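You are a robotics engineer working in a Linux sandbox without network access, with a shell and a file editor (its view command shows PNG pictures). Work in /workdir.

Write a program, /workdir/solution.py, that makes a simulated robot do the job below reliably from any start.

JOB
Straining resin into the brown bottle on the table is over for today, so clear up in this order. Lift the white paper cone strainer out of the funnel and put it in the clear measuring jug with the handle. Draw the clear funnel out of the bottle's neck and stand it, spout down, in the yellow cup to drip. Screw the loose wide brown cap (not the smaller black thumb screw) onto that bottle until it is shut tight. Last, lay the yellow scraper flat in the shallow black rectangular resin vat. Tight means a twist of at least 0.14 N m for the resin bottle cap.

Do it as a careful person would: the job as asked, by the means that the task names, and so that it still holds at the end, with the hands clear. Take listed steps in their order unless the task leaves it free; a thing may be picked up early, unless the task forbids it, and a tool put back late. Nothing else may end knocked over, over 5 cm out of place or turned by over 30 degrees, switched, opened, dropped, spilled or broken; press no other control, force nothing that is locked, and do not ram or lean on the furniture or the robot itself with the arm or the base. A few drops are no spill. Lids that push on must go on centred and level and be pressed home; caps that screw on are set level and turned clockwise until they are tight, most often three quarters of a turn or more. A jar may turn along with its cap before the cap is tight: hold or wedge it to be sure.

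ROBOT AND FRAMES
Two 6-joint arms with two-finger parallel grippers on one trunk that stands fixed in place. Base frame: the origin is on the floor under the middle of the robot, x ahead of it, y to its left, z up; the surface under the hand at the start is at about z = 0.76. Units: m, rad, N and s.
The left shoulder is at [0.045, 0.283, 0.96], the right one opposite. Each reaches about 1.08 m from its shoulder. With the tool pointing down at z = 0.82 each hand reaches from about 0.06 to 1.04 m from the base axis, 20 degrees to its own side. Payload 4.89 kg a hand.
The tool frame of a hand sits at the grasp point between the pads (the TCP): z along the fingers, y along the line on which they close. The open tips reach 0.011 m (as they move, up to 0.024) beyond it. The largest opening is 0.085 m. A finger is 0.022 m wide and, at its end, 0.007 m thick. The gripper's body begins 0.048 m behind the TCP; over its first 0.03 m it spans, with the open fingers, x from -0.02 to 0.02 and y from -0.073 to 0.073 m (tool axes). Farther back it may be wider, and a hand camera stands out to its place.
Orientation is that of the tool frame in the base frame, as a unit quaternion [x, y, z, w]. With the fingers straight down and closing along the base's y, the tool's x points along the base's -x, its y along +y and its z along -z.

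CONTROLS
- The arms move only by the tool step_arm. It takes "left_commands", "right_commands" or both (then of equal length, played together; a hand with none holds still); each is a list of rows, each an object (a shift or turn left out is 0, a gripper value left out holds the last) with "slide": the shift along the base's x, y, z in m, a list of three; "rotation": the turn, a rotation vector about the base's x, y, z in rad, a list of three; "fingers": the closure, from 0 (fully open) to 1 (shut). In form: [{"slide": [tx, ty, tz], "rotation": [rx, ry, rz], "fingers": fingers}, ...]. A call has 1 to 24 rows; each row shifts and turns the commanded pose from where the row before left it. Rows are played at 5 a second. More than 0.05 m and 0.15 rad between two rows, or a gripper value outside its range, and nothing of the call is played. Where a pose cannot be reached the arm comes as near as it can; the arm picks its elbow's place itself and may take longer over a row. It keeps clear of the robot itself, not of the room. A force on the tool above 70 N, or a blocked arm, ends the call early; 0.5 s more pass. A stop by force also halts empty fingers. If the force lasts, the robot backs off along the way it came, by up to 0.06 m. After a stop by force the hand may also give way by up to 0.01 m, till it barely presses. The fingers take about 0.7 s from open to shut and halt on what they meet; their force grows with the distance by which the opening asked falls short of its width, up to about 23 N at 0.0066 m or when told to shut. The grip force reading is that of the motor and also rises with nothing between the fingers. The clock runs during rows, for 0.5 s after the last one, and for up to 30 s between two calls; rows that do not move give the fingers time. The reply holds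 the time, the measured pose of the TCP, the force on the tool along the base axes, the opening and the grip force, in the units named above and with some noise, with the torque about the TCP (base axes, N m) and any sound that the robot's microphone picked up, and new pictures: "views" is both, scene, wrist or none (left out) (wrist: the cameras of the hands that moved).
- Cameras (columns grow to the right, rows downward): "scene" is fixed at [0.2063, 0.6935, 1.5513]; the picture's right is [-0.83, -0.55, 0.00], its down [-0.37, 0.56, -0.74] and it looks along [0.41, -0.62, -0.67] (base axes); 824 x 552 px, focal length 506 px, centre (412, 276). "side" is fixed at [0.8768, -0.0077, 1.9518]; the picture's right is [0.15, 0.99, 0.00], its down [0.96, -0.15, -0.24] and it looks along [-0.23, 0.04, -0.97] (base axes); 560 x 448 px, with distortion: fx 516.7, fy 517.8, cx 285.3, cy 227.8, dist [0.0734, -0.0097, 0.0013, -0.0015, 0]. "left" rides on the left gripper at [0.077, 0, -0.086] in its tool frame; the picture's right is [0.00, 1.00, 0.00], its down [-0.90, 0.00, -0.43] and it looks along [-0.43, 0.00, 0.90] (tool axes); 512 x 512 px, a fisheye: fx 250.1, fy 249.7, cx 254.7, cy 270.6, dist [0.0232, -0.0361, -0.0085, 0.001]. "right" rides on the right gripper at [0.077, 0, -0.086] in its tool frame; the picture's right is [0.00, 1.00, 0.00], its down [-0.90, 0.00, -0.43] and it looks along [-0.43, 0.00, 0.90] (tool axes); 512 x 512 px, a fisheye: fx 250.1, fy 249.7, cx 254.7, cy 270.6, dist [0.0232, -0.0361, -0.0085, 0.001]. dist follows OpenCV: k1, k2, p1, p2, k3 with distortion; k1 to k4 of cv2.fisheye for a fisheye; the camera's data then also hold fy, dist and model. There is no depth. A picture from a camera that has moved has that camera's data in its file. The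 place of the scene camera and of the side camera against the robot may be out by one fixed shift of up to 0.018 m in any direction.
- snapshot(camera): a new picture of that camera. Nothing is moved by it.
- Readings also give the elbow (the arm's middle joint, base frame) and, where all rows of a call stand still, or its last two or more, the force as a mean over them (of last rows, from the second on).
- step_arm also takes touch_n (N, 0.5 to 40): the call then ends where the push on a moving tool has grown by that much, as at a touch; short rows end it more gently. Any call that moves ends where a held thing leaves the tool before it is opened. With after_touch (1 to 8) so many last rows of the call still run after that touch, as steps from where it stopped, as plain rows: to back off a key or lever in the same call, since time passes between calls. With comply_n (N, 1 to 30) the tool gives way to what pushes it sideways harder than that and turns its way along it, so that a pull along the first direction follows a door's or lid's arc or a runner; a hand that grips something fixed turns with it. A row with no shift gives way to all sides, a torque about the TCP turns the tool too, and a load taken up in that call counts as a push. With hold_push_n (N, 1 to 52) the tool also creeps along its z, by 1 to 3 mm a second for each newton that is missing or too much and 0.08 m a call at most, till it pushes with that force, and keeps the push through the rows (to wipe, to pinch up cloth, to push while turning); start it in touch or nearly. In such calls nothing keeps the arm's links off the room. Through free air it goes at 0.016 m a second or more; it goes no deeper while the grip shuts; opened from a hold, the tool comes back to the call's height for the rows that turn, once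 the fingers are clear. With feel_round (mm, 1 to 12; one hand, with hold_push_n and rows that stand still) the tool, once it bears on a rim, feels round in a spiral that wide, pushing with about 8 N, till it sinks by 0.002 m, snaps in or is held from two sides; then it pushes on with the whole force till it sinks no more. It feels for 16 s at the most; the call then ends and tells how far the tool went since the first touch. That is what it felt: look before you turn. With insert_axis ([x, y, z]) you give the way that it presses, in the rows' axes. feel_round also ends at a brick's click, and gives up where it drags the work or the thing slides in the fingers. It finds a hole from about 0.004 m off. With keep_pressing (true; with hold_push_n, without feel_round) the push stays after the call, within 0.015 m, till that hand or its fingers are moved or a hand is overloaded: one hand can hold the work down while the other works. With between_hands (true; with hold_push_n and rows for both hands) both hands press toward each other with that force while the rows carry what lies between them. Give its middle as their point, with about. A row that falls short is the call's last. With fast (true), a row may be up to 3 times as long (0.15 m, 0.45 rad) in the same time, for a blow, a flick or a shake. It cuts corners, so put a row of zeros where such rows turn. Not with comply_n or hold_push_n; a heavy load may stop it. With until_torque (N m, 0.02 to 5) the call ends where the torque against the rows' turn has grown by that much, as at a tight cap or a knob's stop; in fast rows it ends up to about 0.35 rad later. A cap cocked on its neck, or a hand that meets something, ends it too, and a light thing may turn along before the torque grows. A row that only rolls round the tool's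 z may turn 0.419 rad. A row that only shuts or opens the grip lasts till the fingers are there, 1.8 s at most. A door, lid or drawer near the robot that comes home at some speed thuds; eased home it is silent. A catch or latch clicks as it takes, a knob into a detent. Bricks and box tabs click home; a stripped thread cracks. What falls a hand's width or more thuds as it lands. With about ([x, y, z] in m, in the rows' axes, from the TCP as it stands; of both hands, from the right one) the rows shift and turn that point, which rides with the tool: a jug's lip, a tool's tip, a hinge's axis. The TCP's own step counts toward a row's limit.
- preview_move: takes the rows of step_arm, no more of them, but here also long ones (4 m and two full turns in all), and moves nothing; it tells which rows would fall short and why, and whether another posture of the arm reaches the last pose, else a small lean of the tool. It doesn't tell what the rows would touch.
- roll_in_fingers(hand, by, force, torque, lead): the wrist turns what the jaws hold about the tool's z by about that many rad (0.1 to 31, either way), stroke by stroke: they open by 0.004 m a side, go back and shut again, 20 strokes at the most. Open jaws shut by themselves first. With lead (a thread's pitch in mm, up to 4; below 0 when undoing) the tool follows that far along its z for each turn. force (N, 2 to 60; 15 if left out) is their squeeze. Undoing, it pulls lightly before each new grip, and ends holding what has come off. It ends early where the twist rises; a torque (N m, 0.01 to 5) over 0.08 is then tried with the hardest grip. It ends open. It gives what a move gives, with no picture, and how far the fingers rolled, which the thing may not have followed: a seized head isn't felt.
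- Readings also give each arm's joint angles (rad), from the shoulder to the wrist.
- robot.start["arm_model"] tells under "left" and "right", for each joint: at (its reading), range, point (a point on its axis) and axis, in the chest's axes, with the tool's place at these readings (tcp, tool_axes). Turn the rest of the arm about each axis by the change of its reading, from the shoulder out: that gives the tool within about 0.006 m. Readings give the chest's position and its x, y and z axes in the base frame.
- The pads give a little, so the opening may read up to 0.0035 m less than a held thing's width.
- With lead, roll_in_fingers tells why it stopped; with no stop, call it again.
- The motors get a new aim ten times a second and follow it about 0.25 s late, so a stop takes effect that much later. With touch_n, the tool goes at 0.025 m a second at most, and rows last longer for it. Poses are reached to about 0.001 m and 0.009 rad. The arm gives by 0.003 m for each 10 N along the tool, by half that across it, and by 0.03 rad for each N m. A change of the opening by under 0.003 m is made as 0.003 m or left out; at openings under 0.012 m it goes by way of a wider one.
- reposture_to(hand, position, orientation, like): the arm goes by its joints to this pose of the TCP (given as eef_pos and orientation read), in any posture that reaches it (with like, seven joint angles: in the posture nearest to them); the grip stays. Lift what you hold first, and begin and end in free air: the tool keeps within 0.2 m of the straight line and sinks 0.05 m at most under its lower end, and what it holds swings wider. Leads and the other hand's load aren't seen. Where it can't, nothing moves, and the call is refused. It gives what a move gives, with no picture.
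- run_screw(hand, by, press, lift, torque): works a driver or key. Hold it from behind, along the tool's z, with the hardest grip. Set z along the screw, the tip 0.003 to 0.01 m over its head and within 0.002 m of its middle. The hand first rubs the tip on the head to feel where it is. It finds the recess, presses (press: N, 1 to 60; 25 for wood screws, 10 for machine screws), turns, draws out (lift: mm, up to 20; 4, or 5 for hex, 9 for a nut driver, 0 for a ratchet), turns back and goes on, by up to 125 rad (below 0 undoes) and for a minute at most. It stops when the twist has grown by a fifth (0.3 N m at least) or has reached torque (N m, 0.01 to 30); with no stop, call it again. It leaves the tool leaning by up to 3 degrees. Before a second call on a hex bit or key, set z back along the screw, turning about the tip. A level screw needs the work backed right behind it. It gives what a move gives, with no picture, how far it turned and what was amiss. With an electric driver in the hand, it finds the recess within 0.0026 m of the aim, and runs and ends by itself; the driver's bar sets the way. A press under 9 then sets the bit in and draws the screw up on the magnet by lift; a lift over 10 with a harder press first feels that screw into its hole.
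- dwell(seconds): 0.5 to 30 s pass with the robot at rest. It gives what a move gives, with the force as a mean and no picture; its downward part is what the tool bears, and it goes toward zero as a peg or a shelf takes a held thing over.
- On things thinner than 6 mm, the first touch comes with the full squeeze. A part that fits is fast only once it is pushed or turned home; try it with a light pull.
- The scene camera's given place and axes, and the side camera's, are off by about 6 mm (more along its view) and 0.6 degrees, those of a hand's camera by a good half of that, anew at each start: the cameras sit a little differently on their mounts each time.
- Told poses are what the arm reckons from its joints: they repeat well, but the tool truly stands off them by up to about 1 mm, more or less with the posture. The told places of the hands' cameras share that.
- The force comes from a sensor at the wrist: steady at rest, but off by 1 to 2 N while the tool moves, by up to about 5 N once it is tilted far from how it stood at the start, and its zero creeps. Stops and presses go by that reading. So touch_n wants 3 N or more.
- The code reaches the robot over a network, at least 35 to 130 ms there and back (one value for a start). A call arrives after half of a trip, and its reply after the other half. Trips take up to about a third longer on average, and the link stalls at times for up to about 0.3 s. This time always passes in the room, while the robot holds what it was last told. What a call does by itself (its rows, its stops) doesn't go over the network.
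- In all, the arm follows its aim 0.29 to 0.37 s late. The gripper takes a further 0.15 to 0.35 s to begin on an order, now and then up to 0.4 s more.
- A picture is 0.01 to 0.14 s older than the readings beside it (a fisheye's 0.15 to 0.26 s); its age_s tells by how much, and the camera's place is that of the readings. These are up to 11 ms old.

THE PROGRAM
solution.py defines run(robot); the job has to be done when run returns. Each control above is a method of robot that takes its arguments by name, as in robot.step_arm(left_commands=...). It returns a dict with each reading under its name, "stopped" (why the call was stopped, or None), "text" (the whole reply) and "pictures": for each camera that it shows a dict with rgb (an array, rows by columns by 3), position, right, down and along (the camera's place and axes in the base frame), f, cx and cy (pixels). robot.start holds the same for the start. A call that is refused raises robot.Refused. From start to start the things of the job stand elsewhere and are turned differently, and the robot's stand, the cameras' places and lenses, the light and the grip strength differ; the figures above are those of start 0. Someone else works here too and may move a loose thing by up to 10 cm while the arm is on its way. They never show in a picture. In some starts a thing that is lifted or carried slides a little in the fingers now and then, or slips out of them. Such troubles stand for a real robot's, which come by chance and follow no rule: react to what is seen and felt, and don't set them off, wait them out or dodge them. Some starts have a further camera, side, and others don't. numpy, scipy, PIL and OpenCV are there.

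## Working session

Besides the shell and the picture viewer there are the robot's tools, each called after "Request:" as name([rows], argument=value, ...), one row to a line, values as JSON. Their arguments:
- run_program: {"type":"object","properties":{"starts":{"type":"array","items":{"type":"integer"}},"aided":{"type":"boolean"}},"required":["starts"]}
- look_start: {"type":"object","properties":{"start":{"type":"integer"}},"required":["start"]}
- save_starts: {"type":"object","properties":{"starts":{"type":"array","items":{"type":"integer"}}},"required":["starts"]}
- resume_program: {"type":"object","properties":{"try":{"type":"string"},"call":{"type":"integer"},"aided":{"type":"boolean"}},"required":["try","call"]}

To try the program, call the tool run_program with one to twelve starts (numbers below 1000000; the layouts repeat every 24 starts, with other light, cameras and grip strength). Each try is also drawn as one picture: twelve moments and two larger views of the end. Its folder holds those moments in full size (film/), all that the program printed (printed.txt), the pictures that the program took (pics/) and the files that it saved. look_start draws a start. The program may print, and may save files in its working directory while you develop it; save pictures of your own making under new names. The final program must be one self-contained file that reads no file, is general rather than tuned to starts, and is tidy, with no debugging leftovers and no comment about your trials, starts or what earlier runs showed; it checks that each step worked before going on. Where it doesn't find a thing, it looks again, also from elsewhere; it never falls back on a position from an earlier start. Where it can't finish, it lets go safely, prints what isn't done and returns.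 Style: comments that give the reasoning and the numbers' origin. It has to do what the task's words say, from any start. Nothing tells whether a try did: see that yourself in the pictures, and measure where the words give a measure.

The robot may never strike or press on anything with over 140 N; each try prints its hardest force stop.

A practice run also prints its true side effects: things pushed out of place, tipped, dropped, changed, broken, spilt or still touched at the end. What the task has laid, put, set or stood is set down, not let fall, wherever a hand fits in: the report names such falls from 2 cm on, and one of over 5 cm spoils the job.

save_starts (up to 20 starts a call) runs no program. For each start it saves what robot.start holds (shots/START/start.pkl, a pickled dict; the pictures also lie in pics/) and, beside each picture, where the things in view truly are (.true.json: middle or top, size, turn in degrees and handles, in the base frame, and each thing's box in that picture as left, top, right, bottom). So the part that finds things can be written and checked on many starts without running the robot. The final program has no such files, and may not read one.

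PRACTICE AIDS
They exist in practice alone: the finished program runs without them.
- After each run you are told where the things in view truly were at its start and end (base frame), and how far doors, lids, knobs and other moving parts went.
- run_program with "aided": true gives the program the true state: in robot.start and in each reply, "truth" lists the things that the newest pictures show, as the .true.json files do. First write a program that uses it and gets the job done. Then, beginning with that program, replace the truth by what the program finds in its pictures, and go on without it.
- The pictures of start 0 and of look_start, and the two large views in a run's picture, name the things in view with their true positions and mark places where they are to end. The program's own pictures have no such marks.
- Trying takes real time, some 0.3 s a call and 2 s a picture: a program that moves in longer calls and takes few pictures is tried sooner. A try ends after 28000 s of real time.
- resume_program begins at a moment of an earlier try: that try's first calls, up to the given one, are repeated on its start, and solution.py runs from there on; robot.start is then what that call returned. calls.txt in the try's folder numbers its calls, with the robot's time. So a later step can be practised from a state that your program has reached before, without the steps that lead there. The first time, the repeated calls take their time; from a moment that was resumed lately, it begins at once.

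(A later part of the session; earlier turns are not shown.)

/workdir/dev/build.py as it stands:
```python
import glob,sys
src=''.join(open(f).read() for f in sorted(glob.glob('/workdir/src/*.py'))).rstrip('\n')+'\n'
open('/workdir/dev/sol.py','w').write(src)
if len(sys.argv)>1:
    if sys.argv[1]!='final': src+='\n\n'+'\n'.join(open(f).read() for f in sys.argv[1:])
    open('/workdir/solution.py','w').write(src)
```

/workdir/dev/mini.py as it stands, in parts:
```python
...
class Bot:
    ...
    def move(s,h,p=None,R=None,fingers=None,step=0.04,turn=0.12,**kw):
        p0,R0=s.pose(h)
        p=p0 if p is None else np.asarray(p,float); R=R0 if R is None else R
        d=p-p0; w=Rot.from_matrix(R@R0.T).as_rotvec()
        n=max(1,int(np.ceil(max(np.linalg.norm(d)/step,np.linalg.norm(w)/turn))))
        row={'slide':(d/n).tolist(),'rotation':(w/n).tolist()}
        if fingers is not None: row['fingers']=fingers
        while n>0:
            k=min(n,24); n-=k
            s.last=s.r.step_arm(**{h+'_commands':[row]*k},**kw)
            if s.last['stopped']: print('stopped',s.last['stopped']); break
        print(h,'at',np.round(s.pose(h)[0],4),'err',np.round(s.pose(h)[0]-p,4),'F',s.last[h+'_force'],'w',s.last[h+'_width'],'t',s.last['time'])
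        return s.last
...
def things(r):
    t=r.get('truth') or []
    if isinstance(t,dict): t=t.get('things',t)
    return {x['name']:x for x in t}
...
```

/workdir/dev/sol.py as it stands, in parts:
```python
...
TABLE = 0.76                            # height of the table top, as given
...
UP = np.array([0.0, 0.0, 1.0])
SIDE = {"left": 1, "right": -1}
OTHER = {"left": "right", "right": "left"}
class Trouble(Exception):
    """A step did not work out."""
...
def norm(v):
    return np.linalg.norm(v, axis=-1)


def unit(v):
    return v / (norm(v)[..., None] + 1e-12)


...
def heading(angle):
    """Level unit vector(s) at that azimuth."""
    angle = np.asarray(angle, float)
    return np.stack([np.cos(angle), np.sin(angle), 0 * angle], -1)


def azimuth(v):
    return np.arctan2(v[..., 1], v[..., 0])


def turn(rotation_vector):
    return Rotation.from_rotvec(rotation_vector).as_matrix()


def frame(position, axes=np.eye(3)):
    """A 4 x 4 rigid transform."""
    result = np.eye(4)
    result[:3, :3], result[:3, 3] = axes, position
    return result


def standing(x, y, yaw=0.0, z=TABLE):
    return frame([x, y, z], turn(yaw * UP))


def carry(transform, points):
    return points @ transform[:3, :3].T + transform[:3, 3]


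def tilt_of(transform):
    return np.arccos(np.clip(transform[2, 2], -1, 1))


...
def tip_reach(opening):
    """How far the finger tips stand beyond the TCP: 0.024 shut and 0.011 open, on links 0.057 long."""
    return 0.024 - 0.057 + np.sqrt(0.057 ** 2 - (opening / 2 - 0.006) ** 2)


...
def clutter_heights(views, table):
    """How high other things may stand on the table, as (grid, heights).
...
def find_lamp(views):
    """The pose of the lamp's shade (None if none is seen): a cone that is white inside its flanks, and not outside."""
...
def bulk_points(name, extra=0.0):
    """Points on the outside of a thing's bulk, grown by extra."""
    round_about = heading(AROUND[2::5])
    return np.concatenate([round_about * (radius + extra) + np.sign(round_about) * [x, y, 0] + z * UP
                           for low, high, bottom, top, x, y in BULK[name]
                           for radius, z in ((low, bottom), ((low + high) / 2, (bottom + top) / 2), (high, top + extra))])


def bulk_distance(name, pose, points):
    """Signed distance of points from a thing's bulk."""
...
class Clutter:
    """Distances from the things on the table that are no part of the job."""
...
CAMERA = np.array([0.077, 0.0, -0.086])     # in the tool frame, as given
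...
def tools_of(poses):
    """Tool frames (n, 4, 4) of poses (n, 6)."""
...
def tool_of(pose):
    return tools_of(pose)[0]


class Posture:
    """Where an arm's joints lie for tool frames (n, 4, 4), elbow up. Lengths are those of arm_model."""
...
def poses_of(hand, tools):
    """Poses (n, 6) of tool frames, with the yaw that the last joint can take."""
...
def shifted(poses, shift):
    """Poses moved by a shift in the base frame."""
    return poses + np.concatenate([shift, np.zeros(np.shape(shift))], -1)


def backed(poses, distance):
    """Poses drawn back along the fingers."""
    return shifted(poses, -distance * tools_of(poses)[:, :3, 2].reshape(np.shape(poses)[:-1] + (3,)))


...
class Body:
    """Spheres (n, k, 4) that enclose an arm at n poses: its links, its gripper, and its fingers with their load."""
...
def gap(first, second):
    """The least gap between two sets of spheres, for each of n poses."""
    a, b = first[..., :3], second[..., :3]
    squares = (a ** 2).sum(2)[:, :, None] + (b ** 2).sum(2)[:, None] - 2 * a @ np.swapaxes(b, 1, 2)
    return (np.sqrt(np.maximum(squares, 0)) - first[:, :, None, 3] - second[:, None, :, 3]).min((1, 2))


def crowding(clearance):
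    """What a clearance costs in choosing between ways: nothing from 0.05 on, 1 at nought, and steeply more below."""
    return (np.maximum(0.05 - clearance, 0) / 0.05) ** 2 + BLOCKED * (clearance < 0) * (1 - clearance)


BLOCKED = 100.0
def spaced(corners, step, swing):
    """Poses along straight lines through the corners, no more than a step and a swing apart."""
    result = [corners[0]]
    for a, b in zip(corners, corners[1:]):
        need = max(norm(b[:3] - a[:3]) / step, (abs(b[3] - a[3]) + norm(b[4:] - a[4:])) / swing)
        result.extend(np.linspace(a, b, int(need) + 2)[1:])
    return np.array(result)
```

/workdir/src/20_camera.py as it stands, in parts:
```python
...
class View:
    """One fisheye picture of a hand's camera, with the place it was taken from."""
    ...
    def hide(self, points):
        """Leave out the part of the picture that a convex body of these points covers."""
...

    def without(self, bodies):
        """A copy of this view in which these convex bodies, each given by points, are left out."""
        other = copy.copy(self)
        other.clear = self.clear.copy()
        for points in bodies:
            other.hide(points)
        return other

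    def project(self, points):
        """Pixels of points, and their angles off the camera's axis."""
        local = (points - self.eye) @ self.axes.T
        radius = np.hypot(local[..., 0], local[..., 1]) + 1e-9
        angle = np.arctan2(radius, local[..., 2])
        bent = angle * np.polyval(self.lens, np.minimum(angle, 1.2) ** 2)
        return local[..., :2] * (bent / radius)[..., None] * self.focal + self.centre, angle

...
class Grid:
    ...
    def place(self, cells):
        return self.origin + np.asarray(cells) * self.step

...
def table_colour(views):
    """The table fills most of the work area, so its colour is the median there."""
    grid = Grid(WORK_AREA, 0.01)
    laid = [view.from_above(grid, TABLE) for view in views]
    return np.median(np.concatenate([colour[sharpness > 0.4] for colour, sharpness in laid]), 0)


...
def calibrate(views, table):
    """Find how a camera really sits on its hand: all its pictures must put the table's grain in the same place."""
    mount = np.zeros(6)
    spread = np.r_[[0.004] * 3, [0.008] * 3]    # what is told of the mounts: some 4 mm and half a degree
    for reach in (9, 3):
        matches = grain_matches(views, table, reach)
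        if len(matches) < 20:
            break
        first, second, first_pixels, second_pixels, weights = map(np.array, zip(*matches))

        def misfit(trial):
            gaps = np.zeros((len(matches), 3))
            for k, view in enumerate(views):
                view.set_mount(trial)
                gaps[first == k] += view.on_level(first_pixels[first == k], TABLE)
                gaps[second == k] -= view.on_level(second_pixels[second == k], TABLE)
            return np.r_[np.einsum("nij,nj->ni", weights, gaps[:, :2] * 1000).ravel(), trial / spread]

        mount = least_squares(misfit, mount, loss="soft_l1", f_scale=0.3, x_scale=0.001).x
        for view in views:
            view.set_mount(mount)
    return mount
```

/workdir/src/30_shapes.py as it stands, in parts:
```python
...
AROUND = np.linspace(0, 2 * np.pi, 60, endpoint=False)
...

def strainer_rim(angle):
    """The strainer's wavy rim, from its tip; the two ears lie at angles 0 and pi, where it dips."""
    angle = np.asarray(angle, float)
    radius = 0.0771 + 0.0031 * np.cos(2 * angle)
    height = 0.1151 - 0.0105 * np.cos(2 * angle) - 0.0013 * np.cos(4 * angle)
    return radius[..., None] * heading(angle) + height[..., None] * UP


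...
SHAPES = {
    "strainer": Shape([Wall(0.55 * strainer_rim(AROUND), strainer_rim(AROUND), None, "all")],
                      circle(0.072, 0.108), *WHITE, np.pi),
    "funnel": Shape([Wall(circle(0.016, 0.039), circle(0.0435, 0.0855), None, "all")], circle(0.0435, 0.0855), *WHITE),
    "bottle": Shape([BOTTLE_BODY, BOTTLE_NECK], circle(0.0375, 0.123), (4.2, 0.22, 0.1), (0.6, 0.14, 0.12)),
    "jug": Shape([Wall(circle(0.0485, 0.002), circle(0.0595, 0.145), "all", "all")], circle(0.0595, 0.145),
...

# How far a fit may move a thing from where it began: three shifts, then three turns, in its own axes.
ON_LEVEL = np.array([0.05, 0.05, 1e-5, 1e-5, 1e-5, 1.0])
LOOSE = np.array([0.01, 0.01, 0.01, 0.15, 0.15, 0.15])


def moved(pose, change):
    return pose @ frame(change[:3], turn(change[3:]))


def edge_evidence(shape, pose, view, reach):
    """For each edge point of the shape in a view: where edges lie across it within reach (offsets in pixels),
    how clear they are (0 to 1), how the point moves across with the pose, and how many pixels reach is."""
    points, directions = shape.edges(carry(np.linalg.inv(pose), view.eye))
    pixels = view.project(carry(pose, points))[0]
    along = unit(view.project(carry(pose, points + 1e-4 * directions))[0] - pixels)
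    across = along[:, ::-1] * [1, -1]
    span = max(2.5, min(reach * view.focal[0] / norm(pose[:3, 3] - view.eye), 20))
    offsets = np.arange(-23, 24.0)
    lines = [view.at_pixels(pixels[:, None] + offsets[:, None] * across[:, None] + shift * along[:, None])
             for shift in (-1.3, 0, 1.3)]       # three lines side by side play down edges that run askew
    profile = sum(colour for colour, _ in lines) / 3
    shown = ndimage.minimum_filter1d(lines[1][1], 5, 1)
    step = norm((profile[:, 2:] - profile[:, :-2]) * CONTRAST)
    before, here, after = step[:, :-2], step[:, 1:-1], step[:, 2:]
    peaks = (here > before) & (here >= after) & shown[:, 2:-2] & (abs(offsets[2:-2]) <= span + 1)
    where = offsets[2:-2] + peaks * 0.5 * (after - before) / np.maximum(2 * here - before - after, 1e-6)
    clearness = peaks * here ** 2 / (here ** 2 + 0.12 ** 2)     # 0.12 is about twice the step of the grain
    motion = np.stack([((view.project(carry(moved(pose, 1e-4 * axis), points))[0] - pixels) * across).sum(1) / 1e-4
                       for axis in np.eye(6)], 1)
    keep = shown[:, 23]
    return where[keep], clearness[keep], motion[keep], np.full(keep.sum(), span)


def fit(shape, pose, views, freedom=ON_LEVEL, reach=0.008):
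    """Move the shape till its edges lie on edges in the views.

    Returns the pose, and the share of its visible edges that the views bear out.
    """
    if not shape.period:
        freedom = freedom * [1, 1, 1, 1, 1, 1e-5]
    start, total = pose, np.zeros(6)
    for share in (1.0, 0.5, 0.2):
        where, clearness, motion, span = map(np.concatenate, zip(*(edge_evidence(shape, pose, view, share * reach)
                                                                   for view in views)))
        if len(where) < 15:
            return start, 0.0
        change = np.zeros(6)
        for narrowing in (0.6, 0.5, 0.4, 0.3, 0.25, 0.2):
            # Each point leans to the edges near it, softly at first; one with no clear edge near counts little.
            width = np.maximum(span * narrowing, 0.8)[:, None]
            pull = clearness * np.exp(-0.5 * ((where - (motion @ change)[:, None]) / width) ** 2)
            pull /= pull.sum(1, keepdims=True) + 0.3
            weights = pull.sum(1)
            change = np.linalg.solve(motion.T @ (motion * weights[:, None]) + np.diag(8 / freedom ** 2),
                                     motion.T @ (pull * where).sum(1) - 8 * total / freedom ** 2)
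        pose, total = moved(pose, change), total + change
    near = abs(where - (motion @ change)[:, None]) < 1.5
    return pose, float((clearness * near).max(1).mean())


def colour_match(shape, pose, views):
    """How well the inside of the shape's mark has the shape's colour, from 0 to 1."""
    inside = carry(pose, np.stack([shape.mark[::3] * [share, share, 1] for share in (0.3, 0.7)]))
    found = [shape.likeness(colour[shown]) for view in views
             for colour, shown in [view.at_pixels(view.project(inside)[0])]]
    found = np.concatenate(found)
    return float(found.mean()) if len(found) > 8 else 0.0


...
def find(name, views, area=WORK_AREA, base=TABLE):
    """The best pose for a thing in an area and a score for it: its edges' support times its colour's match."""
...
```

```bash
cd /workdir; python - <<'EOF'
s=open('/workdir/src/30_shapes.py').read()
a=s.index('# How far a fit may move'); b=s.index('def colour_match')
t=s[a:b]
t=t.replace('''# How far a fit may move a thing from where it began: three shifts, then three turns, in its own axes.
ON_LEVEL = np.array([0.05, 0.05, 1e-5, 1e-5, 1e-5, 1.0])
LOOSE = np.array([0.01, 0.01, 0.01, 0.15, 0.15, 0.15])


def moved(pose, change):
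    return pose @ frame(change[:3], turn(change[3:]))
''','''# How far a fit may move a thing from where it began: three shifts, then three turns.
ON_LEVEL = np.array([0.05, 0.05, 1e-5, 1e-5, 1e-5, 1.0])
LOOSE = np.array([0.01, 0.01, 0.006, 0.1, 0.1, 0.5])
IN_GRIP = np.array([0.004, 0.001, 0.004, 0.02, 0.1, 0.02])      # in the tool's axes: between flat pads it can slide and pivot


def moved(pose, change, pivot):
    """A pose after a change that is given in the frame pivot."""
    return pivot @ frame(change[:3], turn(change[3:])) @ np.linalg.inv(pivot) @ pose
''')
t=t.replace("def edge_evidence(shape, pose, view, reach):","def edge_evidence(shape, pose, pivot, view, reach):")
t=t.replace('''    motion = np.stack([((view.project(carry(moved(pose, 1e-4 * axis), points))[0] - pixels) * across).sum(1) / 1e-4
                       for axis in np.eye(6)], 1)''','''    nudged = [view.project(carry(moved(pose, 1e-4 * axis, pivot), points))[0] for axis in np.eye(6)]
    motion = ((nudged - pixels) * across).sum(2).T / 1e-4''')
t=t.replace("def fit(shape, pose, views, freedom=ON_LEVEL, reach=0.008):","def fit(shape, pose, views, freedom=ON_LEVEL, reach=0.008, pivot=None):")
t=t.replace('''    if not shape.period:
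        freedom = freedom * [1, 1, 1, 1, 1, 1e-5]
    start,''','''    if pivot is None:
        pivot, freedom = pose, freedom * [1, 1, 1, 1, 1, 1 if shape.period else 1e-5]
    start,''')
t=t.replace('''        where, clearness, motion, span = map(np.concatenate, zip(*(edge_evidence(shape, pose, view, share * reach)
                                                                   for view in views)))''','''        evidence = [edge_evidence(shape, pose, pivot, view, share * reach) for view in views]
        where, clearness, motion, span = map(np.concatenate, zip(*evidence))''')
t=t.replace("pose, total = moved(pose, change), total + change","pose, total = moved(pose, change, pivot), total + change")
s=s[:a]+t+s[b:]
open('/workdir/src/30_shapes.py','w').write(s)
s=open('/workdir/src/20_camera.py').read()
s=s.replace('''    def without(self, bodies):
        """A copy of this view in which these convex bodies, each given by points, are left out."""
        other = copy.copy(self)
        other.clear = self.clear.copy()
        for points in bodies:
            other.hide(points)
''','''    def without(self, bodies, spheres=()):
        """A copy of this view that leaves out convex bodies, each given by points, and spheres (x, y, z, radius)."""
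        other = copy.copy(self)
        other.clear = self.clear.copy()
        for points in bodies:
            other.hide(points)
        for sphere in spheres:
            across = np.linalg.svd([sphere[:3] - self.eye])[2][1:]
            other.hide(sphere[:3] + 1.1 * sphere[3] * heading(AROUND[::5])[:, :2] @ across)
''')
open('/workdir/src/20_camera.py','w').write(s)
EOF
cat > src/60_cell.py <<'EOF'
# ---------------------------------------------------------------------------------------------
# The robot in its room: moving and looking
# ---------------------------------------------------------------------------------------------

OPEN = 0.085
SURE = 0.25         # the score from which a thing counts as found; things score 0.4 to 0.8 in the clear


def closure(opening):
    """The gripper value for an opening."""
    return float(np.clip(1 - opening / 0.087, 0, 1)) if opening < OPEN else 0.0


def around(place, reach):
    return place[0] - reach, place[0] + reach, place[1] - reach, place[1] + reach


class Cell:
    """The robot, and what it knows of the room."""

    def __init__(self, robot):
        self.robot, self.reading = robot, robot.start
        self.mount = {hand: np.zeros(6) for hand in SIDE}
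        self.things = {}                                # name: its pose, as last seen or carried to
        self.load = {hand: None for hand in SIDE}       # (name, its pose in the tool frame)
        self.clutter = None
        self.random = np.random.default_rng(0)

    # --- readings

    def call(self, control, **arguments):
        """Use one of the robot's controls, and keep track of what the hands carry."""
        try:
            self.reading = getattr(self.robot, control)(**arguments)
        except self.robot.Refused as refusal:
            raise Trouble(f"{control} was refused: {refusal}") from refusal
        for hand, load in self.load.items():
            if load:
                self.things[load[0]] = self.tool(hand) @ load[1]
        return self.reading

    def tool(self, hand):
        return frame(self.reading[f"{hand}_eef_pos"], Rotation.from_quat(self.reading[f"{hand}_orientation"]).as_matrix())

    def pose(self, hand):
        return poses_of(hand, self.tool(hand))[0]

    def opening(self, hand):
        return float(np.clip(self.reading[f"{hand}_width"], 0, OPEN))

    def body(self, hand, poses=None, opening=None, load=None):
        """The arm at some poses; as it is now, in whatever is left out."""
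        load = load or self.load[hand]
        return Body(hand, self.pose(hand) if poses is None else poses, self.opening(hand) if opening is None else opening,
                    carry(load[1], bulk_points(load[0])) if load else np.zeros((0, 3)))

    # --- planning

    def cost(self, hand, poses, opening=None, load=None, touching=(), absent=(), alone=False):
        """How hemmed in the arm is at each pose; BLOCKED or more if it can't be there.

        Fingers and load may meet what touching names; things in absent, and if alone the other arm, don't count.
        """
        load = load or self.load[hand]
        body = self.body(hand, poses, opening, load)
        behind = np.hstack([body.links, body.gripper])
        gaps = [body.slack, gap(body.gripper, body.forearm), body.gripper[..., 0].min(1) - 0.2]   # 0.2: the trunk
        for name, pose in self.things.items():
            if name not in absent and not (load and name == load[0]):
                spheres = behind if name in touching else body.all
                gaps.append((bulk_distance(name, pose, spheres[..., :3]) - spheres[..., 3]).min(1))
        spheres = behind if "table" in touching else body.all
        gaps.append((spheres[..., 2] - spheres[..., 3]).min(1) - TABLE)
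        if self.clutter:
            # The clutter is known too large, so reaching up to 0.02 into it is costly but not ruled out.
            clear = (self.clutter.distance(body.all[..., :3]) - body.all[..., 3]).min(1)
            gaps.append(np.maximum(clear, (clear + 0.02) / 3))
        if not alone:
            gaps.append(gap(body.all, self.body(OTHER[hand]).all) - 0.01)
        return crowding(np.array(gaps)).sum(0)

    def route(self, hand, goal, **conditions):
        """Corners of a roomy way to the goal: the best of some plain ways, then bettered by random changes."""
        start = self.pose(hand)

        def best_of(ways):
            paths = [spaced([start, *way, goal], 0.02, 0.12) for way in ways]
            costs = self.cost(hand, np.concatenate(paths), **conditions)
            costs = np.split(costs, np.cumsum([len(path) for path in paths])[:-1])
            best = int(np.argmin([cost.sum() + 0.04 * len(cost) for cost in costs]))
            return ways[best], costs[best]

        ways = [[]]
        for height in (0.86, 0.94, 1.02, 1.1, 1.18):
            for pull in (0.0, 0.1, 0.2):        # towards the robot, to come out from under the lamp
                ends = [shifted(end, np.array([-np.clip(end[0] - 0.6, 0, pull), 0, max(height - end[2], 0)]))
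                        for end in (start, goal)]
                ways += [ends, ends[:1], ends[1:]]
        way, cost = best_of(ways)
        for spread in (0.08, 0.08, 0.05, 0.05, 0.03, 0.03):
            if cost.max() < max(cost[0], cost[-1]) + 0.1 < BLOCKED:
                break
            corners = np.array(way if len(way) > 1 else spaced([start, *way, goal], 0.01, 0.05))
            corners = corners if len(way) > 1 else corners[[len(corners) // 3, 2 * len(corners) // 3]]
            scale = spread * np.array([1, 1, 1, 3, 0, 0] if self.load[hand] else [1, 1, 1, 3, 2, 2])
            way, cost = best_of([way] + [list(corners + self.random.normal(size=corners.shape) * scale)
                                         for _ in range(30)])
        blocked = cost >= BLOCKED
        if blocked[-1] or blocked[np.argmin(blocked):].any():       # a way out of a tight spot is allowed
            raise Trouble(f"the {hand} arm has no clear way")
        return [*way, goal]

    # --- moving

    def rows(self, hand, poses):
        tools = np.r_[[self.tool(hand)], tools_of(poses)]
        turns = Rotation.from_matrix(tools[1:, :3, :3] @ np.swapaxes(tools[:-1, :3, :3], 1, 2)).as_rotvec()
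        return [{"slide": slide.tolist(), "rotation": rotation.tolist()}
                for slide, rotation in zip(np.diff(tools[:, :3, 3], axis=0), turns)]

    def slide(self, hand, corners, step=0.035, opening=None, touch=None):
        """Go straight through the corners. With touch (N), stop at a touch and tell whether there was one."""
        poses = []
        for a, b in zip([self.pose(hand), *corners], corners):
            poses += [a] * bool(poses) + list(spaced([a, b], step, 3.5 * step)[1:])     # a pause keeps a corner sharp
        options = {"touch_n": touch} if touch else {}
        for first in range(0, len(poses), 24):
            rows = self.rows(hand, poses[first:first + 24])
            if opening is not None:
                rows[0]["fingers"] = closure(opening)
            stopped = self.call("step_arm", **{f"{hand}_commands": rows}, **options)["stopped"]
            if stopped and touch and "touch" in stopped:
                return True
            if stopped:
                raise Trouble(f"the {hand} arm was stopped: {stopped}")
        if norm(self.pose(hand)[:3] - corners[-1][:3]) > 0.008:
            raise Trouble(f"the {hand} arm fell short")
        return False

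    def go(self, hand, goal, opening=None, **conditions):
        """Go to a pose round whatever is in the way, more gently with a load."""
        widest = None if opening is None else max(opening, self.opening(hand))
        self.slide(hand, self.route(hand, goal, opening=widest, **conditions), 0.025 if self.load[hand] else 0.038, opening)

    def set_fingers(self, hand, opening):
        self.call("step_arm", **{f"{hand}_commands": [{"fingers": closure(opening)}]})

    def park(self, hand):
        """Take a hand out of the other's way, to where its camera overlooks the table."""
        side = SIDE[hand]
        goal = np.array([0.46, side * 0.42, 1.14, -side * 0.7, 0.35, 0.0])
        if self.load[hand]:
            goal[4:] = self.pose(hand)[4:]
        if norm(self.pose(hand) - goal) > 0.03:
            self.go(hand, goal, None if self.load[hand] else OPEN)

    # --- looking

    def views_in_reading(self, hands):
        views = []
        for hand in hands:
            view = View(self.reading["pictures"][hand], self.tool(hand), self.opening(hand), self.mount[hand])
            view.hand, view.other_arm = hand, self.body(OTHER[hand]).all[0]
            views.append(view)
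        return views

    def look(self, *hands):
        """New pictures. A row at rest comes first, since a picture is up to 0.26 s older than its readings."""
        self.call("step_arm", views="wrist", **{f"{hand}_commands": [{}] for hand in hands})
        return self.views_in_reading(hands)

    def unblocked(self, name, views, place=None):
        """The views less what stands before a thing's place in them, or before the table if no place is given."""
        result = []
        for view in views:
            limit = np.inf if place is None else norm(carry(place, SHAPES[name].points).mean(0) - view.eye)
            bodies = [carry(pose, bulk_points(other)) for other, pose in self.things.items()
                      if other in ("strainer", "funnel", "bottle", "cup", "cap") and other != name]
            result.append(view.without([body for body in bodies if norm(body.mean(0) - view.eye) < limit],
                                       view.other_arm[norm(view.other_arm[:, :3] - view.eye) < limit]))
        return result

    def spot(self, name, views, freedom=ON_LEVEL):
        """Find a thing again where it was, or near it: someone may have moved it by 0.1. Tells whether it was found."""
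        shape, old = SHAPES[name], self.things[name]
        views = self.unblocked(name, views, old)
        pose, support = fit(shape, old, views, freedom)
        score = support * colour_match(shape, pose, views)
        other, other_score = find(name, views, around(old[:, 3], 0.14 + norm(shape.mark[:, :2]).max()), old[2, 3])
        if other_score > 1.15 * score:
            yaw = azimuth(old[:3, 0]) - azimuth(other[:3, 0])      # of the yaws that look alike, take the nearest
            pose = other @ standing(0, 0, np.round(yaw / shape.period) * shape.period if shape.period else yaw, 0)
            pose, score = fit(shape, pose, views, freedom)[0], other_score
        if score > SURE:
            self.things[name] = pose
        return score > SURE

    def check_load(self, hand, views):
        """See how the load sits in the fingers now."""
        name, shape = self.load[hand][0], SHAPES[self.load[hand][0]]
        views = self.unblocked(name, views, self.things[name])
        pose, support = fit(shape, self.things[name], views, IN_GRIP, 0.008, self.tool(hand))
        self.things[name], self.load[hand] = pose, (name, np.linalg.inv(self.tool(hand)) @ pose)
        return support


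EOF
cat > src/70_job.py <<'EOF'
# ---------------------------------------------------------------------------------------------
# How each thing is handled
# ---------------------------------------------------------------------------------------------

# Heights of the things' lowest points where they rest.
STRAINER_IN_FUNNEL, STRAINER_IN_JUG = 0.917, 0.828
FUNNEL_IN_BOTTLE, FUNNEL_IN_CUP = 0.891, 0.792
CAP_ON_NECK = 0.915
VAT_FLOOR = 0.764


def tool_frame(place, pointing, closing):
    closing = unit(closing - pointing * (closing @ pointing))
    return frame(place, np.stack([np.cross(closing, pointing), closing, pointing], 1))


def strainer_grips():
    """The paper's wall pinched at the rim, fingers along the cone, away from the ears."""
    grips = []
    for angle in np.radians([40, 57, 73, 90, 107, 123, 140]):
        for side in (0, np.pi):
            rim = strainer_rim(angle + side)
            normal = np.cross(rim, strainer_rim(angle + side + 0.01) - rim)
            grips += [(tool_frame(rim - 0.004 * unit(rim), -unit(rim), way * normal), 0.0) for way in (-1, 1)]
    return grips


def funnel_grips():
    """The funnel's wall, which leans 29.5 degrees, pinched with the tips 0.018 down from the rim."""
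    grips = []
    for out in heading(AROUND[::3]):
        pointing = -np.sin(0.515) * out - np.cos(0.515) * UP
        grips += [(tool_frame(0.042 * out + 0.086 * UP - 0.006 * pointing, pointing, way * out), 0.0) for way in (-1, 1)]
    return grips


def from_above(place, yaw, lean, opening, floor):
    """A grip with the tips' lower corners at the height floor, leaned about the line on which the fingers close."""
    pointing = np.sin(lean) * heading(yaw) - np.cos(lean) * UP
    height = floor + tip_reach(opening) * np.cos(lean) + 0.011 * abs(np.sin(lean))
    return tool_frame(np.array([*place, height]) - 0.015 * np.sin(lean) * heading(yaw), pointing, heading(yaw + np.pi / 2))


def cap_grips():
    """Across the cap, with the tips 0.007 above its lower edge; leaned only to reach farther."""
    return [(from_above((0, 0), yaw, lean, 0.043, 0.007 - 0.01 * abs(lean)), 4 * abs(lean))
            for yaw in AROUND[::3] for lean in (0, 0.12, -0.12, 0.25, -0.25, 0.45)]


def scraper_grips():
    """Across the handle near the scraper's middle of weight, with the tips 0.002 above the table."""
    return [(from_above((along, 0), yaw, lean, 0.023, 0.002), 2 * abs(lean) + 10 * abs(along - 0.015))
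            for along in (0.003, 0.015, 0.03) for yaw in (0, np.pi) for lean in np.arange(-4, 5) * 0.12]


class Handling:
    """grips: tool frames in the thing's frame, each with a cost. opening: on the way in; width: the readings
    that a good grip gives; release: the opening that lets go. lift: up to where it is free of its holder, the
    things in holder. into: what it is put in, at the height rest; lower: from how far above it is let down."""

    def __init__(self, grips, opening, width, release, holder, lift, into, rest, lower):
        self.grips, self.grip_costs = map(np.array, zip(*grips))
        self.opening, self.width, self.release, self.holder, self.lift = opening, width, release, holder, lift
        self.into, self.rest, self.lower = into, rest, lower


HANDLING = {
    "strainer": Handling(strainer_grips(), 0.03, (0.0008, 0.007), 0.02, ("funnel", "bottle"), 0.08,
                         "jug", STRAINER_IN_JUG + 0.006, 0.095),
    "funnel": Handling(funnel_grips(), 0.025, (0.0005, 0.007), 0.016, ("bottle",), 0.062,
                       "cup", FUNNEL_IN_CUP + 0.006, 0.085),
    "cap": Handling(cap_grips(), 0.066, (0.038, 0.047), 0.06, ("table",), 0.04, "bottle", CAP_ON_NECK - 0.002, 0.04),
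    "scraper": Handling(scraper_grips(), 0.05, (0.016, 0.026), 0.038, ("table",), 0.05, "vat", VAT_FLOOR - 0.001, 0.045),
}
HOVER = 0.07        # drawn back so far along the fingers, a hand has the grip's place in the middle of its picture


# ---------------------------------------------------------------------------------------------
# The job
# ---------------------------------------------------------------------------------------------

class Job(Cell):

    def survey(self):
        """Look over the table with both hands, calibrate their cameras, and find everything."""
        views = self.views_in_reading(SIDE)
        # Poses of the left hand, mirrored for the right: high and near the robot, where nothing stands.
        for left in ((0.55, 0.30, 1.13, -1.3, 0.15, 0), (0.60, 0.46, 1.15, -0.25, 0.55, 0), (0.58, 0.20, 1.28, 0, 1.1, 0),
                     (0.60, 0.17, 1.15, 0, 0.5, 0), (0.56, 0.20, 1.13, 1.3, 0.15, 0)):
            goals = {hand: np.array(left) * [1, side, 1, side, 1, 1] for hand, side in SIDE.items()}
            count = max(len(spaced([self.pose(hand), goal], 0.045, 0.14)) for hand, goal in goals.items())
            self.call("step_arm", views="wrist", **{
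                f"{hand}_commands": self.rows(hand, np.linspace(self.pose(hand), goal, count)[1:]) + [{}] * 2
                for hand, goal in goals.items()})
            views += self.views_in_reading(SIDE)
        table = table_colour(views)
        for hand in SIDE:
            self.mount[hand] = calibrate([view for view in views if view.hand == hand], table)
        lamp = find_lamp(views)
        if lamp is not None:
            self.things.update({"lamp": lamp, "lamp stand": lamp @ frame([0.17, 0, 0])})
        for name in ("strainer", "cup", "jug", "vat", "scraper", "cap"):        # tall things first: they hide others
            pose, score = find(name, self.unblocked(name, views), base=STRAINER_IN_FUNNEL if name == "strainer" else TABLE)
            if score < SURE:
                raise Trouble(f"the {name} was not found")
            self.things[name] = pose
            if name == "strainer":
                self.stack_under(name)
        known = [carry(pose, bulk_points(name, 0.008)) for name, pose in self.things.items() if name in SHAPES]
        self.clutter = Clutter(*clutter_heights([view.without(known) for view in views], table))

    def stack_under(self, name):
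        """What holds the strainer or the funnel at first stands right under it."""
        x, y = self.things[name][:2, 3]
        self.things["bottle"] = standing(x, y)
        if name == "strainer":
            self.things["funnel"] = standing(x, y, 0, FUNNEL_IN_BOTTLE)

    # --- picking and placing

    def places(self, name, container=None):
        """The poses in which a thing may be put down."""
        how = HANDLING[name]
        container = self.things[how.into] if container is None else container
        yaws = azimuth(container[:3, 0]) + (np.array([0, np.pi]) if name == "scraper" else AROUND[::3])
        return np.array([standing(*container[:2, 3], yaw, how.rest) for yaw in yaws])

    def placing_costs(self, hand, name, hold, places, **conditions):
        """The hand's poses for putting a thing down at places, and what each costs with the way in and out."""
        how = HANDLING[name]
        poses = poses_of(hand, places @ np.linalg.inv(hold))
        down = np.r_[poses, shifted(poses, how.lower * UP)]
        costs = np.r_[self.cost(hand, down, how.release, (name, hold), (how.into, "table"), **conditions),
                      self.cost(hand, backed(poses, HOVER), how.release, absent=conditions.get("absent", ()) + (name,),
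                                alone=True)]
        return poses, costs.reshape(3, -1).sum(0)

    def plan_pick(self, name, hands, container=None):
        """The hand and its pose that leave most room, both at the thing and where it is to go."""
        how, options = HANDLING[name], []
        places = self.places(name, container)
        for hand in hands:
            poses = poses_of(hand, self.things[name] @ how.grips)
            keys = np.r_[poses, backed(poses, HOVER), shifted(poses, how.lift * UP)]
            costs = self.cost(hand, keys, how.opening, touching=(name, *how.holder), alone=True).reshape(3, -1).sum(0)
            costs += how.grip_costs + 0.1 * abs(poses[:, 3] - Posture(hand, tools_of(poses)).plane)
            for k in np.argsort(costs)[:12]:
                goals, later = self.placing_costs(hand, name, np.linalg.inv(how.grips[k]), places, alone=True,
                                                  absent=() if container is None else (how.into,))
                options.append((costs[k] + (later + 0.1 * abs(goals[:, 3] - poses[k, 3])).min(), hand, how.grips[k]))
        return min(options, key=lambda option: option[0])

    def reach_for(self, name, hands, freedom=ON_LEVEL, container=None):
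        """Bring a hand to hover over a thing that it has just seen there. Returns the hand and its pose for the grip."""
        how = HANDLING[name]
        for _ in range(4):
            cost, hand, grip = self.plan_pick(name, hands, container)
            if cost >= BLOCKED:
                raise Trouble(f"no hand can get at the {name}")
            self.park(OTHER[hand])
            planned = self.things[name] @ grip
            self.go(hand, backed(poses_of(hand, planned)[0], HOVER), how.opening)
            if not self.spot(name, self.look(hand), freedom):
                raise Trouble(f"the {name} is not where it was")
            if "bottle" in how.holder:
                self.stack_under(name)
            seen = self.things[name] @ grip
            if abs(seen - planned)[:3, 3].max() < 0.012 and abs(seen - planned)[:3, :3].max() < 0.15:
                return hand, poses_of(hand, seen)[0]
        raise Trouble(f"the {name} does not stay in place")

    def grasp(self, hand, name, pose):
        how = HANDLING[name]
        self.slide(hand, [backed(pose, HOVER - 0.01)], 0.02)
        if self.slide(hand, [pose], 0.01, touch=4) and norm(self.pose(hand)[:3] - pose[:3]) > 0.004:
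            self.slide(hand, [backed(pose, HOVER)])
            raise Trouble(f"the fingers met something on the way to the {name}")
        self.set_fingers(hand, 0)
        if not how.width[0] < self.opening(hand) < how.width[1]:
            self.set_fingers(hand, how.opening)
            self.slide(hand, [backed(pose, HOVER)], 0.02)
            raise Trouble(f"the fingers missed the {name}")
        self.load[hand] = name, np.linalg.inv(self.tool(hand)) @ self.things[name]

    def lift(self, hand, height, step=0.012):
        self.slide(hand, [shifted(self.pose(hand), height * UP)], step)

    def bring(self, hand, watchers=()):
        """Carry the load to just above its place, as both are seen there. Returns the pose for putting it down."""
        name = self.load[hand][0]
        how = HANDLING[name]
        for _ in range(5):
            poses, costs = self.placing_costs(hand, name, self.load[hand][1], self.places(name))
            best = np.argmin(costs + 0.1 * abs(poses[:, 3] - self.pose(hand)[3]))
            if costs[best] >= BLOCKED:
                raise Trouble(f"the {name} can't be brought to the {how.into}")
            self.go(hand, shifted(poses[best], how.lower * UP))
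            views = self.look(hand, *watchers)
            self.check_load(hand, views)
            if not self.spot(how.into, views):
                raise Trouble(f"the {how.into} is not where it was")
            seen = self.placing_costs(hand, name, self.load[hand][1], self.places(name))[0][best]
            if norm(seen[:3] - poses[best][:3]) < 0.01 and norm(seen[3:] - poses[best][3:]) < 0.1:
                self.slide(hand, [shifted(seen, how.lower * UP)], 0.01)
                return seen
        raise Trouble(f"the {how.into} does not stay in place")

    def let_go(self, hand):
        how = HANDLING[self.load[hand][0]]
        self.load[hand] = None
        self.set_fingers(hand, how.release)
        self.slide(hand, [backed(self.pose(hand), HOVER)], 0.015)

    # --- the four steps

    def watch(self, hand, target, busy):
        """Have a hand look at a place from the side, clear of the other arm at the poses busy."""
        others = self.body(OTHER[hand], np.array(busy)).all.reshape(1, -1, 4)
        poses, costs = [], []
        for way in np.radians(np.arange(-120, 121, 15)):
            for distance in (0.28, 0.36):
                for rise in (0.06, 0.14):
                    pose = np.array([0, 0, 0, way, 0.7, 0.0])
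                    pose[:3] = target - distance * heading(way) + rise * UP - tool_of(pose)[:3, :3] @ CAMERA
                    poses.append(pose)
                    # The other arm's spheres on the line of sight would hide the place.
                    sight = np.linspace(np.r_[target - 0.05 * heading(way), 0], np.r_[carry(tool_of(pose), CAMERA), 0], 8)
                    costs.append(2 * distance + 2 * rise + crowding(gap(sight[None], others))[0] / 20)
        poses = np.array(poses)
        costs += self.cost(hand, poses, OPEN, alone=True) + crowding(gap(self.body(hand, poses).all, others) - 0.02)
        self.go(hand, poses[np.argmin(costs)], OPEN)

    def funnel_rise(self, views, lifted):
        """How far the funnel stands above its seat while the strainer is lifted by so much."""
        x, y = self.things["bottle"][:2, 3]
        views = [view.without([carry(self.things["strainer"], SHAPES["strainer"].points)]) for view in views]
        fits = [fit(SHAPES["funnel"], standing(x, y, 0, FUNNEL_IN_BOTTLE + rise), views, LOOSE)
                for rise in np.linspace(0, lifted, 4)]
        pose, support = max(fits, key=lambda found: found[1])
        return pose[2, 3] - FUNNEL_IN_BOTTLE

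    def move_strainer(self):
        hand, pose = self.reach_for("strainer", SIDE)
        other = OTHER[hand]
        self.watch(other, np.r_[self.things["bottle"][:2, 3], 0.96], [backed(pose, HOVER), pose, shifted(pose, 0.08 * UP)])
        self.grasp(hand, "strainer", pose)
        for _ in range(4):
            self.slide(hand, [shifted(pose, 0.015 * UP)], 0.005)
            self.call("dwell", seconds=4)
            self.slide(hand, [shifted(pose, 0.028 * UP)], 0.005)
            if self.funnel_rise(self.look(other), 0.028) < 0.01:
                break
            self.slide(hand, [shifted(pose, 0.003 * UP)], 0.005)
        else:
            raise Trouble("the funnel clings to the strainer")
        self.slide(hand, [shifted(pose, HANDLING["strainer"].lift * UP)], 0.01)
        self.check_load(hand, self.look(hand, other))
        self.park(other)
        self.slide(hand, [self.bring(hand)], 0.01, touch=3)
        self.let_go(hand)
        self.things["strainer"][2, 3] = STRAINER_IN_JUG
        self.spot("strainer", self.look(hand), LOOSE)

    def move_funnel(self):
        hand, pose = self.reach_for("funnel", SIDE, LOOSE)
        self.grasp(hand, "funnel", pose)
        self.lift(hand, HANDLING["funnel"].lift)
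        self.check_load(hand, self.look(hand))
        if self.slide(hand, [self.bring(hand)], 0.01, touch=3):
            self.lift(hand, 0.004)
        self.let_go(hand)
        self.things["funnel"][2, 3] = FUNNEL_IN_CUP
        self.spot("funnel", self.look(hand), LOOSE)

    def screwing_poses(self, hand, spot):
        """The hand upright on the cap over a spot, from one end of its last joint's travel to the other."""
        poses = np.tile([*spot[:2], CAP_ON_NECK + 0.029, 0.0, 0.0, 0.0], (8, 1))
        poses[:, 3] = Posture(hand, tools_of(poses)).plane + np.linspace(2.75, -2.75, 8)
        return poses

    def plan_hold(self, hand):
        """How a hand best holds the bottle for the other to screw: (cost, its pose, the shift to a roomier spot)."""
        bottle, other = self.things["bottle"], OTHER[hand]
        shifts = np.array([np.zeros(3)] + [far * way for far in (0.04, 0.08, 0.12, 0.16, 0.22) for way in heading(AROUND[::4])])
        spot_costs = []
        for shift in shifts:
            poses = self.screwing_poses(other, bottle[:3, 3] + shift)
            costs = self.cost(other, np.r_[poses, shifted(poses, 0.045 * UP)], 0.06, absent=("bottle", "cap"), alone=True)
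            spot_costs.append(2 * costs.mean() + BLOCKED * (costs.max() >= BLOCKED) + 5 * norm(shift) + 0.5 * shift.any())
        grips = np.array([[*(-0.004 * heading(way)[:2]), z, way, np.pi / 2 - pitch, 0.0]
                          for way in np.radians(np.arange(-110, 111, 10)) for z, pitch in ((0.85, 0.42), (0.862, 0.3))])
        grips[:, :2] += bottle[:2, 3]
        way_in = self.cost(hand, np.r_[grips, backed(grips, 0.045), backed(grips, 0.09)], OPEN, absent=("bottle",), alone=True)
        way_in, options = way_in.reshape(3, -1).sum(0), []
        for k in np.argsort(spot_costs)[:20]:
            screwing = self.body(other, self.screwing_poses(other, bottle[:3, 3] + shifts[k]), 0.06).all.reshape(1, -1, 4)
            for j in np.argsort(way_in)[:14]:
                path = np.linspace(grips[j], shifted(grips[j], shifts[k]), 7)
                load = "bottle", np.linalg.inv(tool_of(grips[j])) @ bottle
                cost = 3 * self.cost(hand, path, 0.075, load, ("table",), alone=True).max()
                cost += 2 * crowding(gap(Body(hand, path[-1], 0.075).all, screwing) - 0.01)[0]
                options.append((spot_costs[k] + way_in[j] + cost, grips[j], shifts[k]))
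        return min(options, key=lambda option: option[0])

    def hold_bottle(self, hand):
        """Take the bottle round its body, and move it to where the other hand has room. Returns the pose it was taken at."""
        for _ in range(4):
            cost, pose, shift = self.plan_hold(hand)
            if cost >= BLOCKED:
                raise Trouble("there is no room to hold the bottle")
            before = self.things["bottle"][:3, 3]
            self.go(hand, backed(pose, 0.09), OPEN)
            if not self.spot("bottle", self.look(*SIDE)):
                raise Trouble("the bottle is not where it was")
            if norm(self.things["bottle"][:3, 3] - before) < 0.012:
                break
        pose = shifted(pose, self.things["bottle"][:3, 3] - before)
        self.slide(hand, [backed(pose, 0.08)], 0.02)
        self.slide(hand, [pose], 0.01, touch=3)
        self.set_fingers(hand, 0)
        if not 0.069 < self.opening(hand) < 0.079:
            raise Trouble("the fingers missed the bottle")
        self.load[hand] = "bottle", np.linalg.inv(self.tool(hand)) @ self.things["bottle"]
        self.shift_bottle(hand, shifted(pose, shift))
        return pose

    def shift_bottle(self, hand, goal):
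        if norm(goal[:3] - self.pose(hand)[:3]) > 0.01:
            self.slide(hand, [shifted(self.pose(hand), 0.004 * UP), shifted(goal, 0.004 * UP), goal], 0.01)

    def cap_bottle(self):
        self.park("left")
        cost, _, shift = self.plan_hold("left")
        hand, pose = self.reach_for("cap", ["right"], container=frame(shift) @ self.things["bottle"])
        other = OTHER[hand]
        self.grasp(hand, "cap", pose)
        self.lift(hand, HANDLING["cap"].lift)
        self.check_load(hand, self.look(hand))
        self.park(hand)
        home = self.hold_bottle(other)
        self.slide(hand, [self.bring(hand)], 0.005, touch=4)
        self.load[hand] = None
        self.set_fingers(hand, 0.06)
        pose = self.screwing_poses(hand, self.things["bottle"][:3, 3])[3]
        self.slide(hand, [pose])
        reply = self.call("roll_in_fingers", hand=hand, by=14, force=20, torque=0.25, lead=4)
        print(reply["text"][:400])
        self.slide(hand, [shifted(self.pose(hand), 0.04 * UP)], 0.02)
        self.park(hand)
        del self.things["cap"]
        self.shift_bottle(other, home)
        self.load[other] = None
        self.set_fingers(other, OPEN)
        self.slide(other, [backed(self.pose(other), 0.09)], 0.015)

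    def lay_scraper(self):
        hand, pose = self.reach_for("scraper", SIDE)
        self.grasp(hand, "scraper", pose)
        self.lift(hand, HANDLING["scraper"].lift)
        self.check_load(hand, self.look(hand))
        self.slide(hand, [self.bring(hand)], 0.005, touch=3)
        self.let_go(hand)
        self.spot("scraper", self.look(hand))

    def clear_hands(self):
        for hand in SIDE:
            self.park(hand)


def run(robot):
    job = Job(robot)
    try:
        for step in (job.survey, job.move_strainer, job.move_funnel, job.cap_bottle, job.lay_scraper, job.clear_hands):
            step()
    except Trouble as trouble:
        print("Not done:", trouble)
EOF
cat > dev/hook.py <<'EOF'
# ---- development hook (not part of the final program)
import time as _time, json as _json, pickle as _pickle
_TN={'strainer':'paint strainer','funnel':'funnel','cup':'plastic cup','jug':'measuring jug','bottle':'grey resin bottle','cap':'resin bottle cap','vat':'resin vat','scraper':'plastic scraper'}
_MID={'strainer':0.063,'funnel':0.043,'cup':0.05,'jug':0.072,'bottle':0.084,'cap':0.011,'vat':0.0135,'scraper':0.005}
_LOG=open('log.txt','w'); _N=[0]
def _log(*a): print(*a,file=_LOG,flush=True)
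def _truth(r):
    t=r.get('truth') or []
    if isinstance(t,dict): t=t.get('things',t)
    return {x['name']:x for x in t}
def _err(job,name):
    t=_truth(job.reading).get(_TN.get(name))
    if name not in job.things: return ''
    p=job.things[name]; s=f'{name} {p[:3,3].round(3).tolist()} tilt {np.degrees(tilt_of(p)):.0f} yaw {np.degrees(azimuth(p[:3,0])):.0f}'
    if not t: return s
    c=np.array(t['centre'],float)
    if name=='jug': c-=0.0145*heading(np.radians(t['yaw']))
    if name=='funnel': c-=0.0045*heading(np.radians(t['yaw']))
    return s+f" | err {((carry(p,_MID[name]*UP)-c)*1000).round().astype(int).tolist()} tilt {t['tilt']} yaw {t['yaw']}"
def _fmt(x):
    if isinstance(x,np.ndarray): return str(x.round(3).tolist()) if x.size<=6 else '.'
    if isinstance(x,(float,np.floating)): return f'{x:.3f}'
    if isinstance(x,(tuple,list)): return '('+' '.join(_fmt(y) for y in x)+')' if len(x)<7 else '..'
    if isinstance(x,(str,int,bool,np.bool_)) or x is None: return str(x)
    return '.'
def _wrap(cls,n,after=None):
    if not hasattr(cls,n): return
    f=getattr(cls,n)
    def g(self,*a,**k):
        t=_time.process_time()
        try: r=f(self,*a,**k)
        except Exception as e:
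            _log(f'#{_N[0]} {n}',_fmt(a),'RAISED',repr(e)[:200]); raise
        _log(f"#{_N[0]} t{self.reading['time']:.0f} {n}",_fmt([x for x in a if not isinstance(x,list)]),'->',_fmt(r),after(self,*a,**k) if after else '',f'cpu {_time.process_time()-t:.1f}' if _time.process_time()-t>1 else '')
        return r
    setattr(cls,n,g)
_call=Cell.call; _STATE={}
def _c(self,control,**k):
    _N[0]+=1
    r=_call(self,control,**k)
    if r.get('stopped') or 'sound' in r.get('text','').lower() or r.get('text','').count('short'):
        _log(f'#{_N[0]}',control,'STOP',r.get('stopped'),[l for l in r['text'].split('\n') if not l.startswith(('left','right','chest','time'))][:3])
    if r.get('pictures'):
        _STATE[_N[0]]=dict(things={n:p.copy() for n,p in self.things.items()},load=dict(self.load),mount=dict(self.mount),reading={k:v for k,v in r.items() if k!='pictures'})
        _pickle.dump(_STATE,open('state.pkl','wb'))
    return r
Cell.call=_c
_cm=colour_match; _SC=[]
def colour_match(shape,pose,views):
    r=_cm(shape,pose,views); _SC.append((round(_FS[0],2),round(r,2))); return r
_fit=fit; _FS=[0]
def fit(*a,**k):
    r=_fit(*a,**k); _FS[0]=r[1]; return r
def _scores():
    s=sorted(set(_SC),key=lambda x:-x[0]*x[1])[:2]; del _SC[:]; return str(s)
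_wrap(Job,'spot',lambda s,n,*a,**k:_err(s,n)+' '+_scores())
_wrap(Job,'check_load',lambda s,h,*a,**k:(_err(s,s.load[h][0]) if s.load[h] else 'LOST')+f' w {s.opening(h):.4f}')
_wrap(Job,'survey',lambda s:_pickle.dump((s.things,s.clutter.field,s.clutter.origin,s.mount),open('survey.pkl','wb')) or _scores()[:0]+' '.join(f'{n} {p[:2,3].round(3).tolist()}' for n,p in s.things.items()))
_wrap(Job,'funnel_rise',lambda s,*a,**k:str((_truth(s.reading).get('funnel') or {}).get('foot_top_z'))+f' {_FS[0]:.2f}')
_wrap(Job,'grasp',lambda s,h,*a,**k:f'w {s.opening(h):.4f}')
_wrap(Job,'let_go',lambda s,h,*a,**k:'')
for _n in ('plan_pick','plan_hold','move_strainer','move_funnel','cap_bottle','lay_scraper','bring','watch'): _wrap(Job,_n)
EOF
python dev/build.py dev/hook.py && python -c "
import os;os.chdir('/tmp');import sys;sys.path.insert(0,'/workdir');import solution"
```

```text
(no output)
```

Request:
run_program(starts=[0], aided=true)

```text
start 0: the program ran to its end; ended at 85 s after 32 calls; force stops 0; side effects: strainer is still touched; picture: runs/012_start0/film.png
truly, at the start (base frame, m): paint strainer middle [0.846, 0.03, 0.98], turned -44.0 degrees; measuring jug middle [0.587, 0.436, 0.832], turned 121.0 degrees; funnel middle [0.849, 0.027, 0.934], turned -44.0 degrees; plastic beaker top [0.521, -0.29, 0.764], turned -41.0 degrees; grey resin bottle middle [0.846, 0.03, 0.844], turned -86.0 degrees; plastic scraper middle [0.627, 0.021, 0.765], turned -131.0 degrees; vat top [0.688, -0.312, 0.764], turned 106.0 degrees; plastic cup middle [0.521, -0.29, 0.81], turned -41.0 degrees; resin vat middle [0.688, -0.312, 0.773], turned 106.0 degrees; spray trigger middle [0.871, -0.466, 0.924], turned to -0.0 degrees (shut 0.0, open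 26.0)
truly, at the end (base frame, m): paint strainer middle [0.847, 0.031, 0.984], turned -44.0 degrees; measuring jug middle [0.587, 0.436, 0.832], turned 121.0 degrees; funnel middle [0.85, 0.027, 0.934], turned -39.0 degrees; plastic beaker top [0.521, -0.29, 0.764], turned -41.0 degrees; grey resin bottle middle [0.846, 0.03, 0.844], turned -85.0 degrees; plastic scraper middle [0.627, 0.021, 0.765], turned -131.0 degrees; vat top [0.688, -0.312, 0.764], turned 106.0 degrees; build plate middle [0.919, 0.226, 0.804], turned -75.0 degrees; crumpled paper towel middle [0.892, 0.259, 0.765], its own corners [[0.886, 0.328, 0.764], [0.833, 0.251, 0.76], [0.913, 0.115, 0.766], [0.936, 0.267, 0.76]], 82% lying open; left vat clamp middle [1.064, 0.308, 0.917], turned to 0.0 degrees (shut 0.0, open 90.0); printer home button middle [1.002, 0.216, 0.782], slid to -0.0 (shut 0.0, open 0.002); printer up button middle [0.997, 0.241, 0.782], slid to -0.0 (shut 0.0, open 0.002); printer clean button middle [1.007, 0.19, 0.782], slid to -0.0 (shut 0.0, open 0.002); printer print button middle [1.012, 0.165, 0.782], slid to -0.0 (shut 0.0, open 0.002); right vat clamp middle [1.104, 0.114, 0.917], turned to 0.0 degrees (shut 0.0, open 90.0); resin bottle cap middle [0.879, -0.089, 0.771], turned -90.0 degrees
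truly, parts that move: spray trigger turns from 0 (shut) to 26 (open) degrees: -0 at the start, -0 to -0 on the way, -0 at the end; easel back leg turns from 0 (shut) to 34 (open) degrees: -0 at the start, -0 to -0 on the way, -0 at the end; lamp swing arm turns from 0 (shut) to 80 (open) degrees: 0 at the start, 0 to 0 on the way, 0 at the end; right vat clamp turns from 0 (shut) to 90 (open) degrees: 0 at the start, 0 to 0 on the way, 0 at the end; printer power switch slides from 0 (shut) to 9 (open) mm: -0 at the start, -0 to -0 on the way, -0 at the end; left vat clamp turns from 0 (shut) to 90 (open) degrees: 0 at the start, 0 to 0 on the way, 0 at the end; printer up button slides from 0 (shut) to 2 (open) mm: -0 at the start, -0 to -0 on the way, -0 at the end; printer clean button slides from 0 (shut) to 2 (open) mm: -0 at the start, -0 to -0 on the way, -0 at the end
Not done: the funnel clings to the strainer
```

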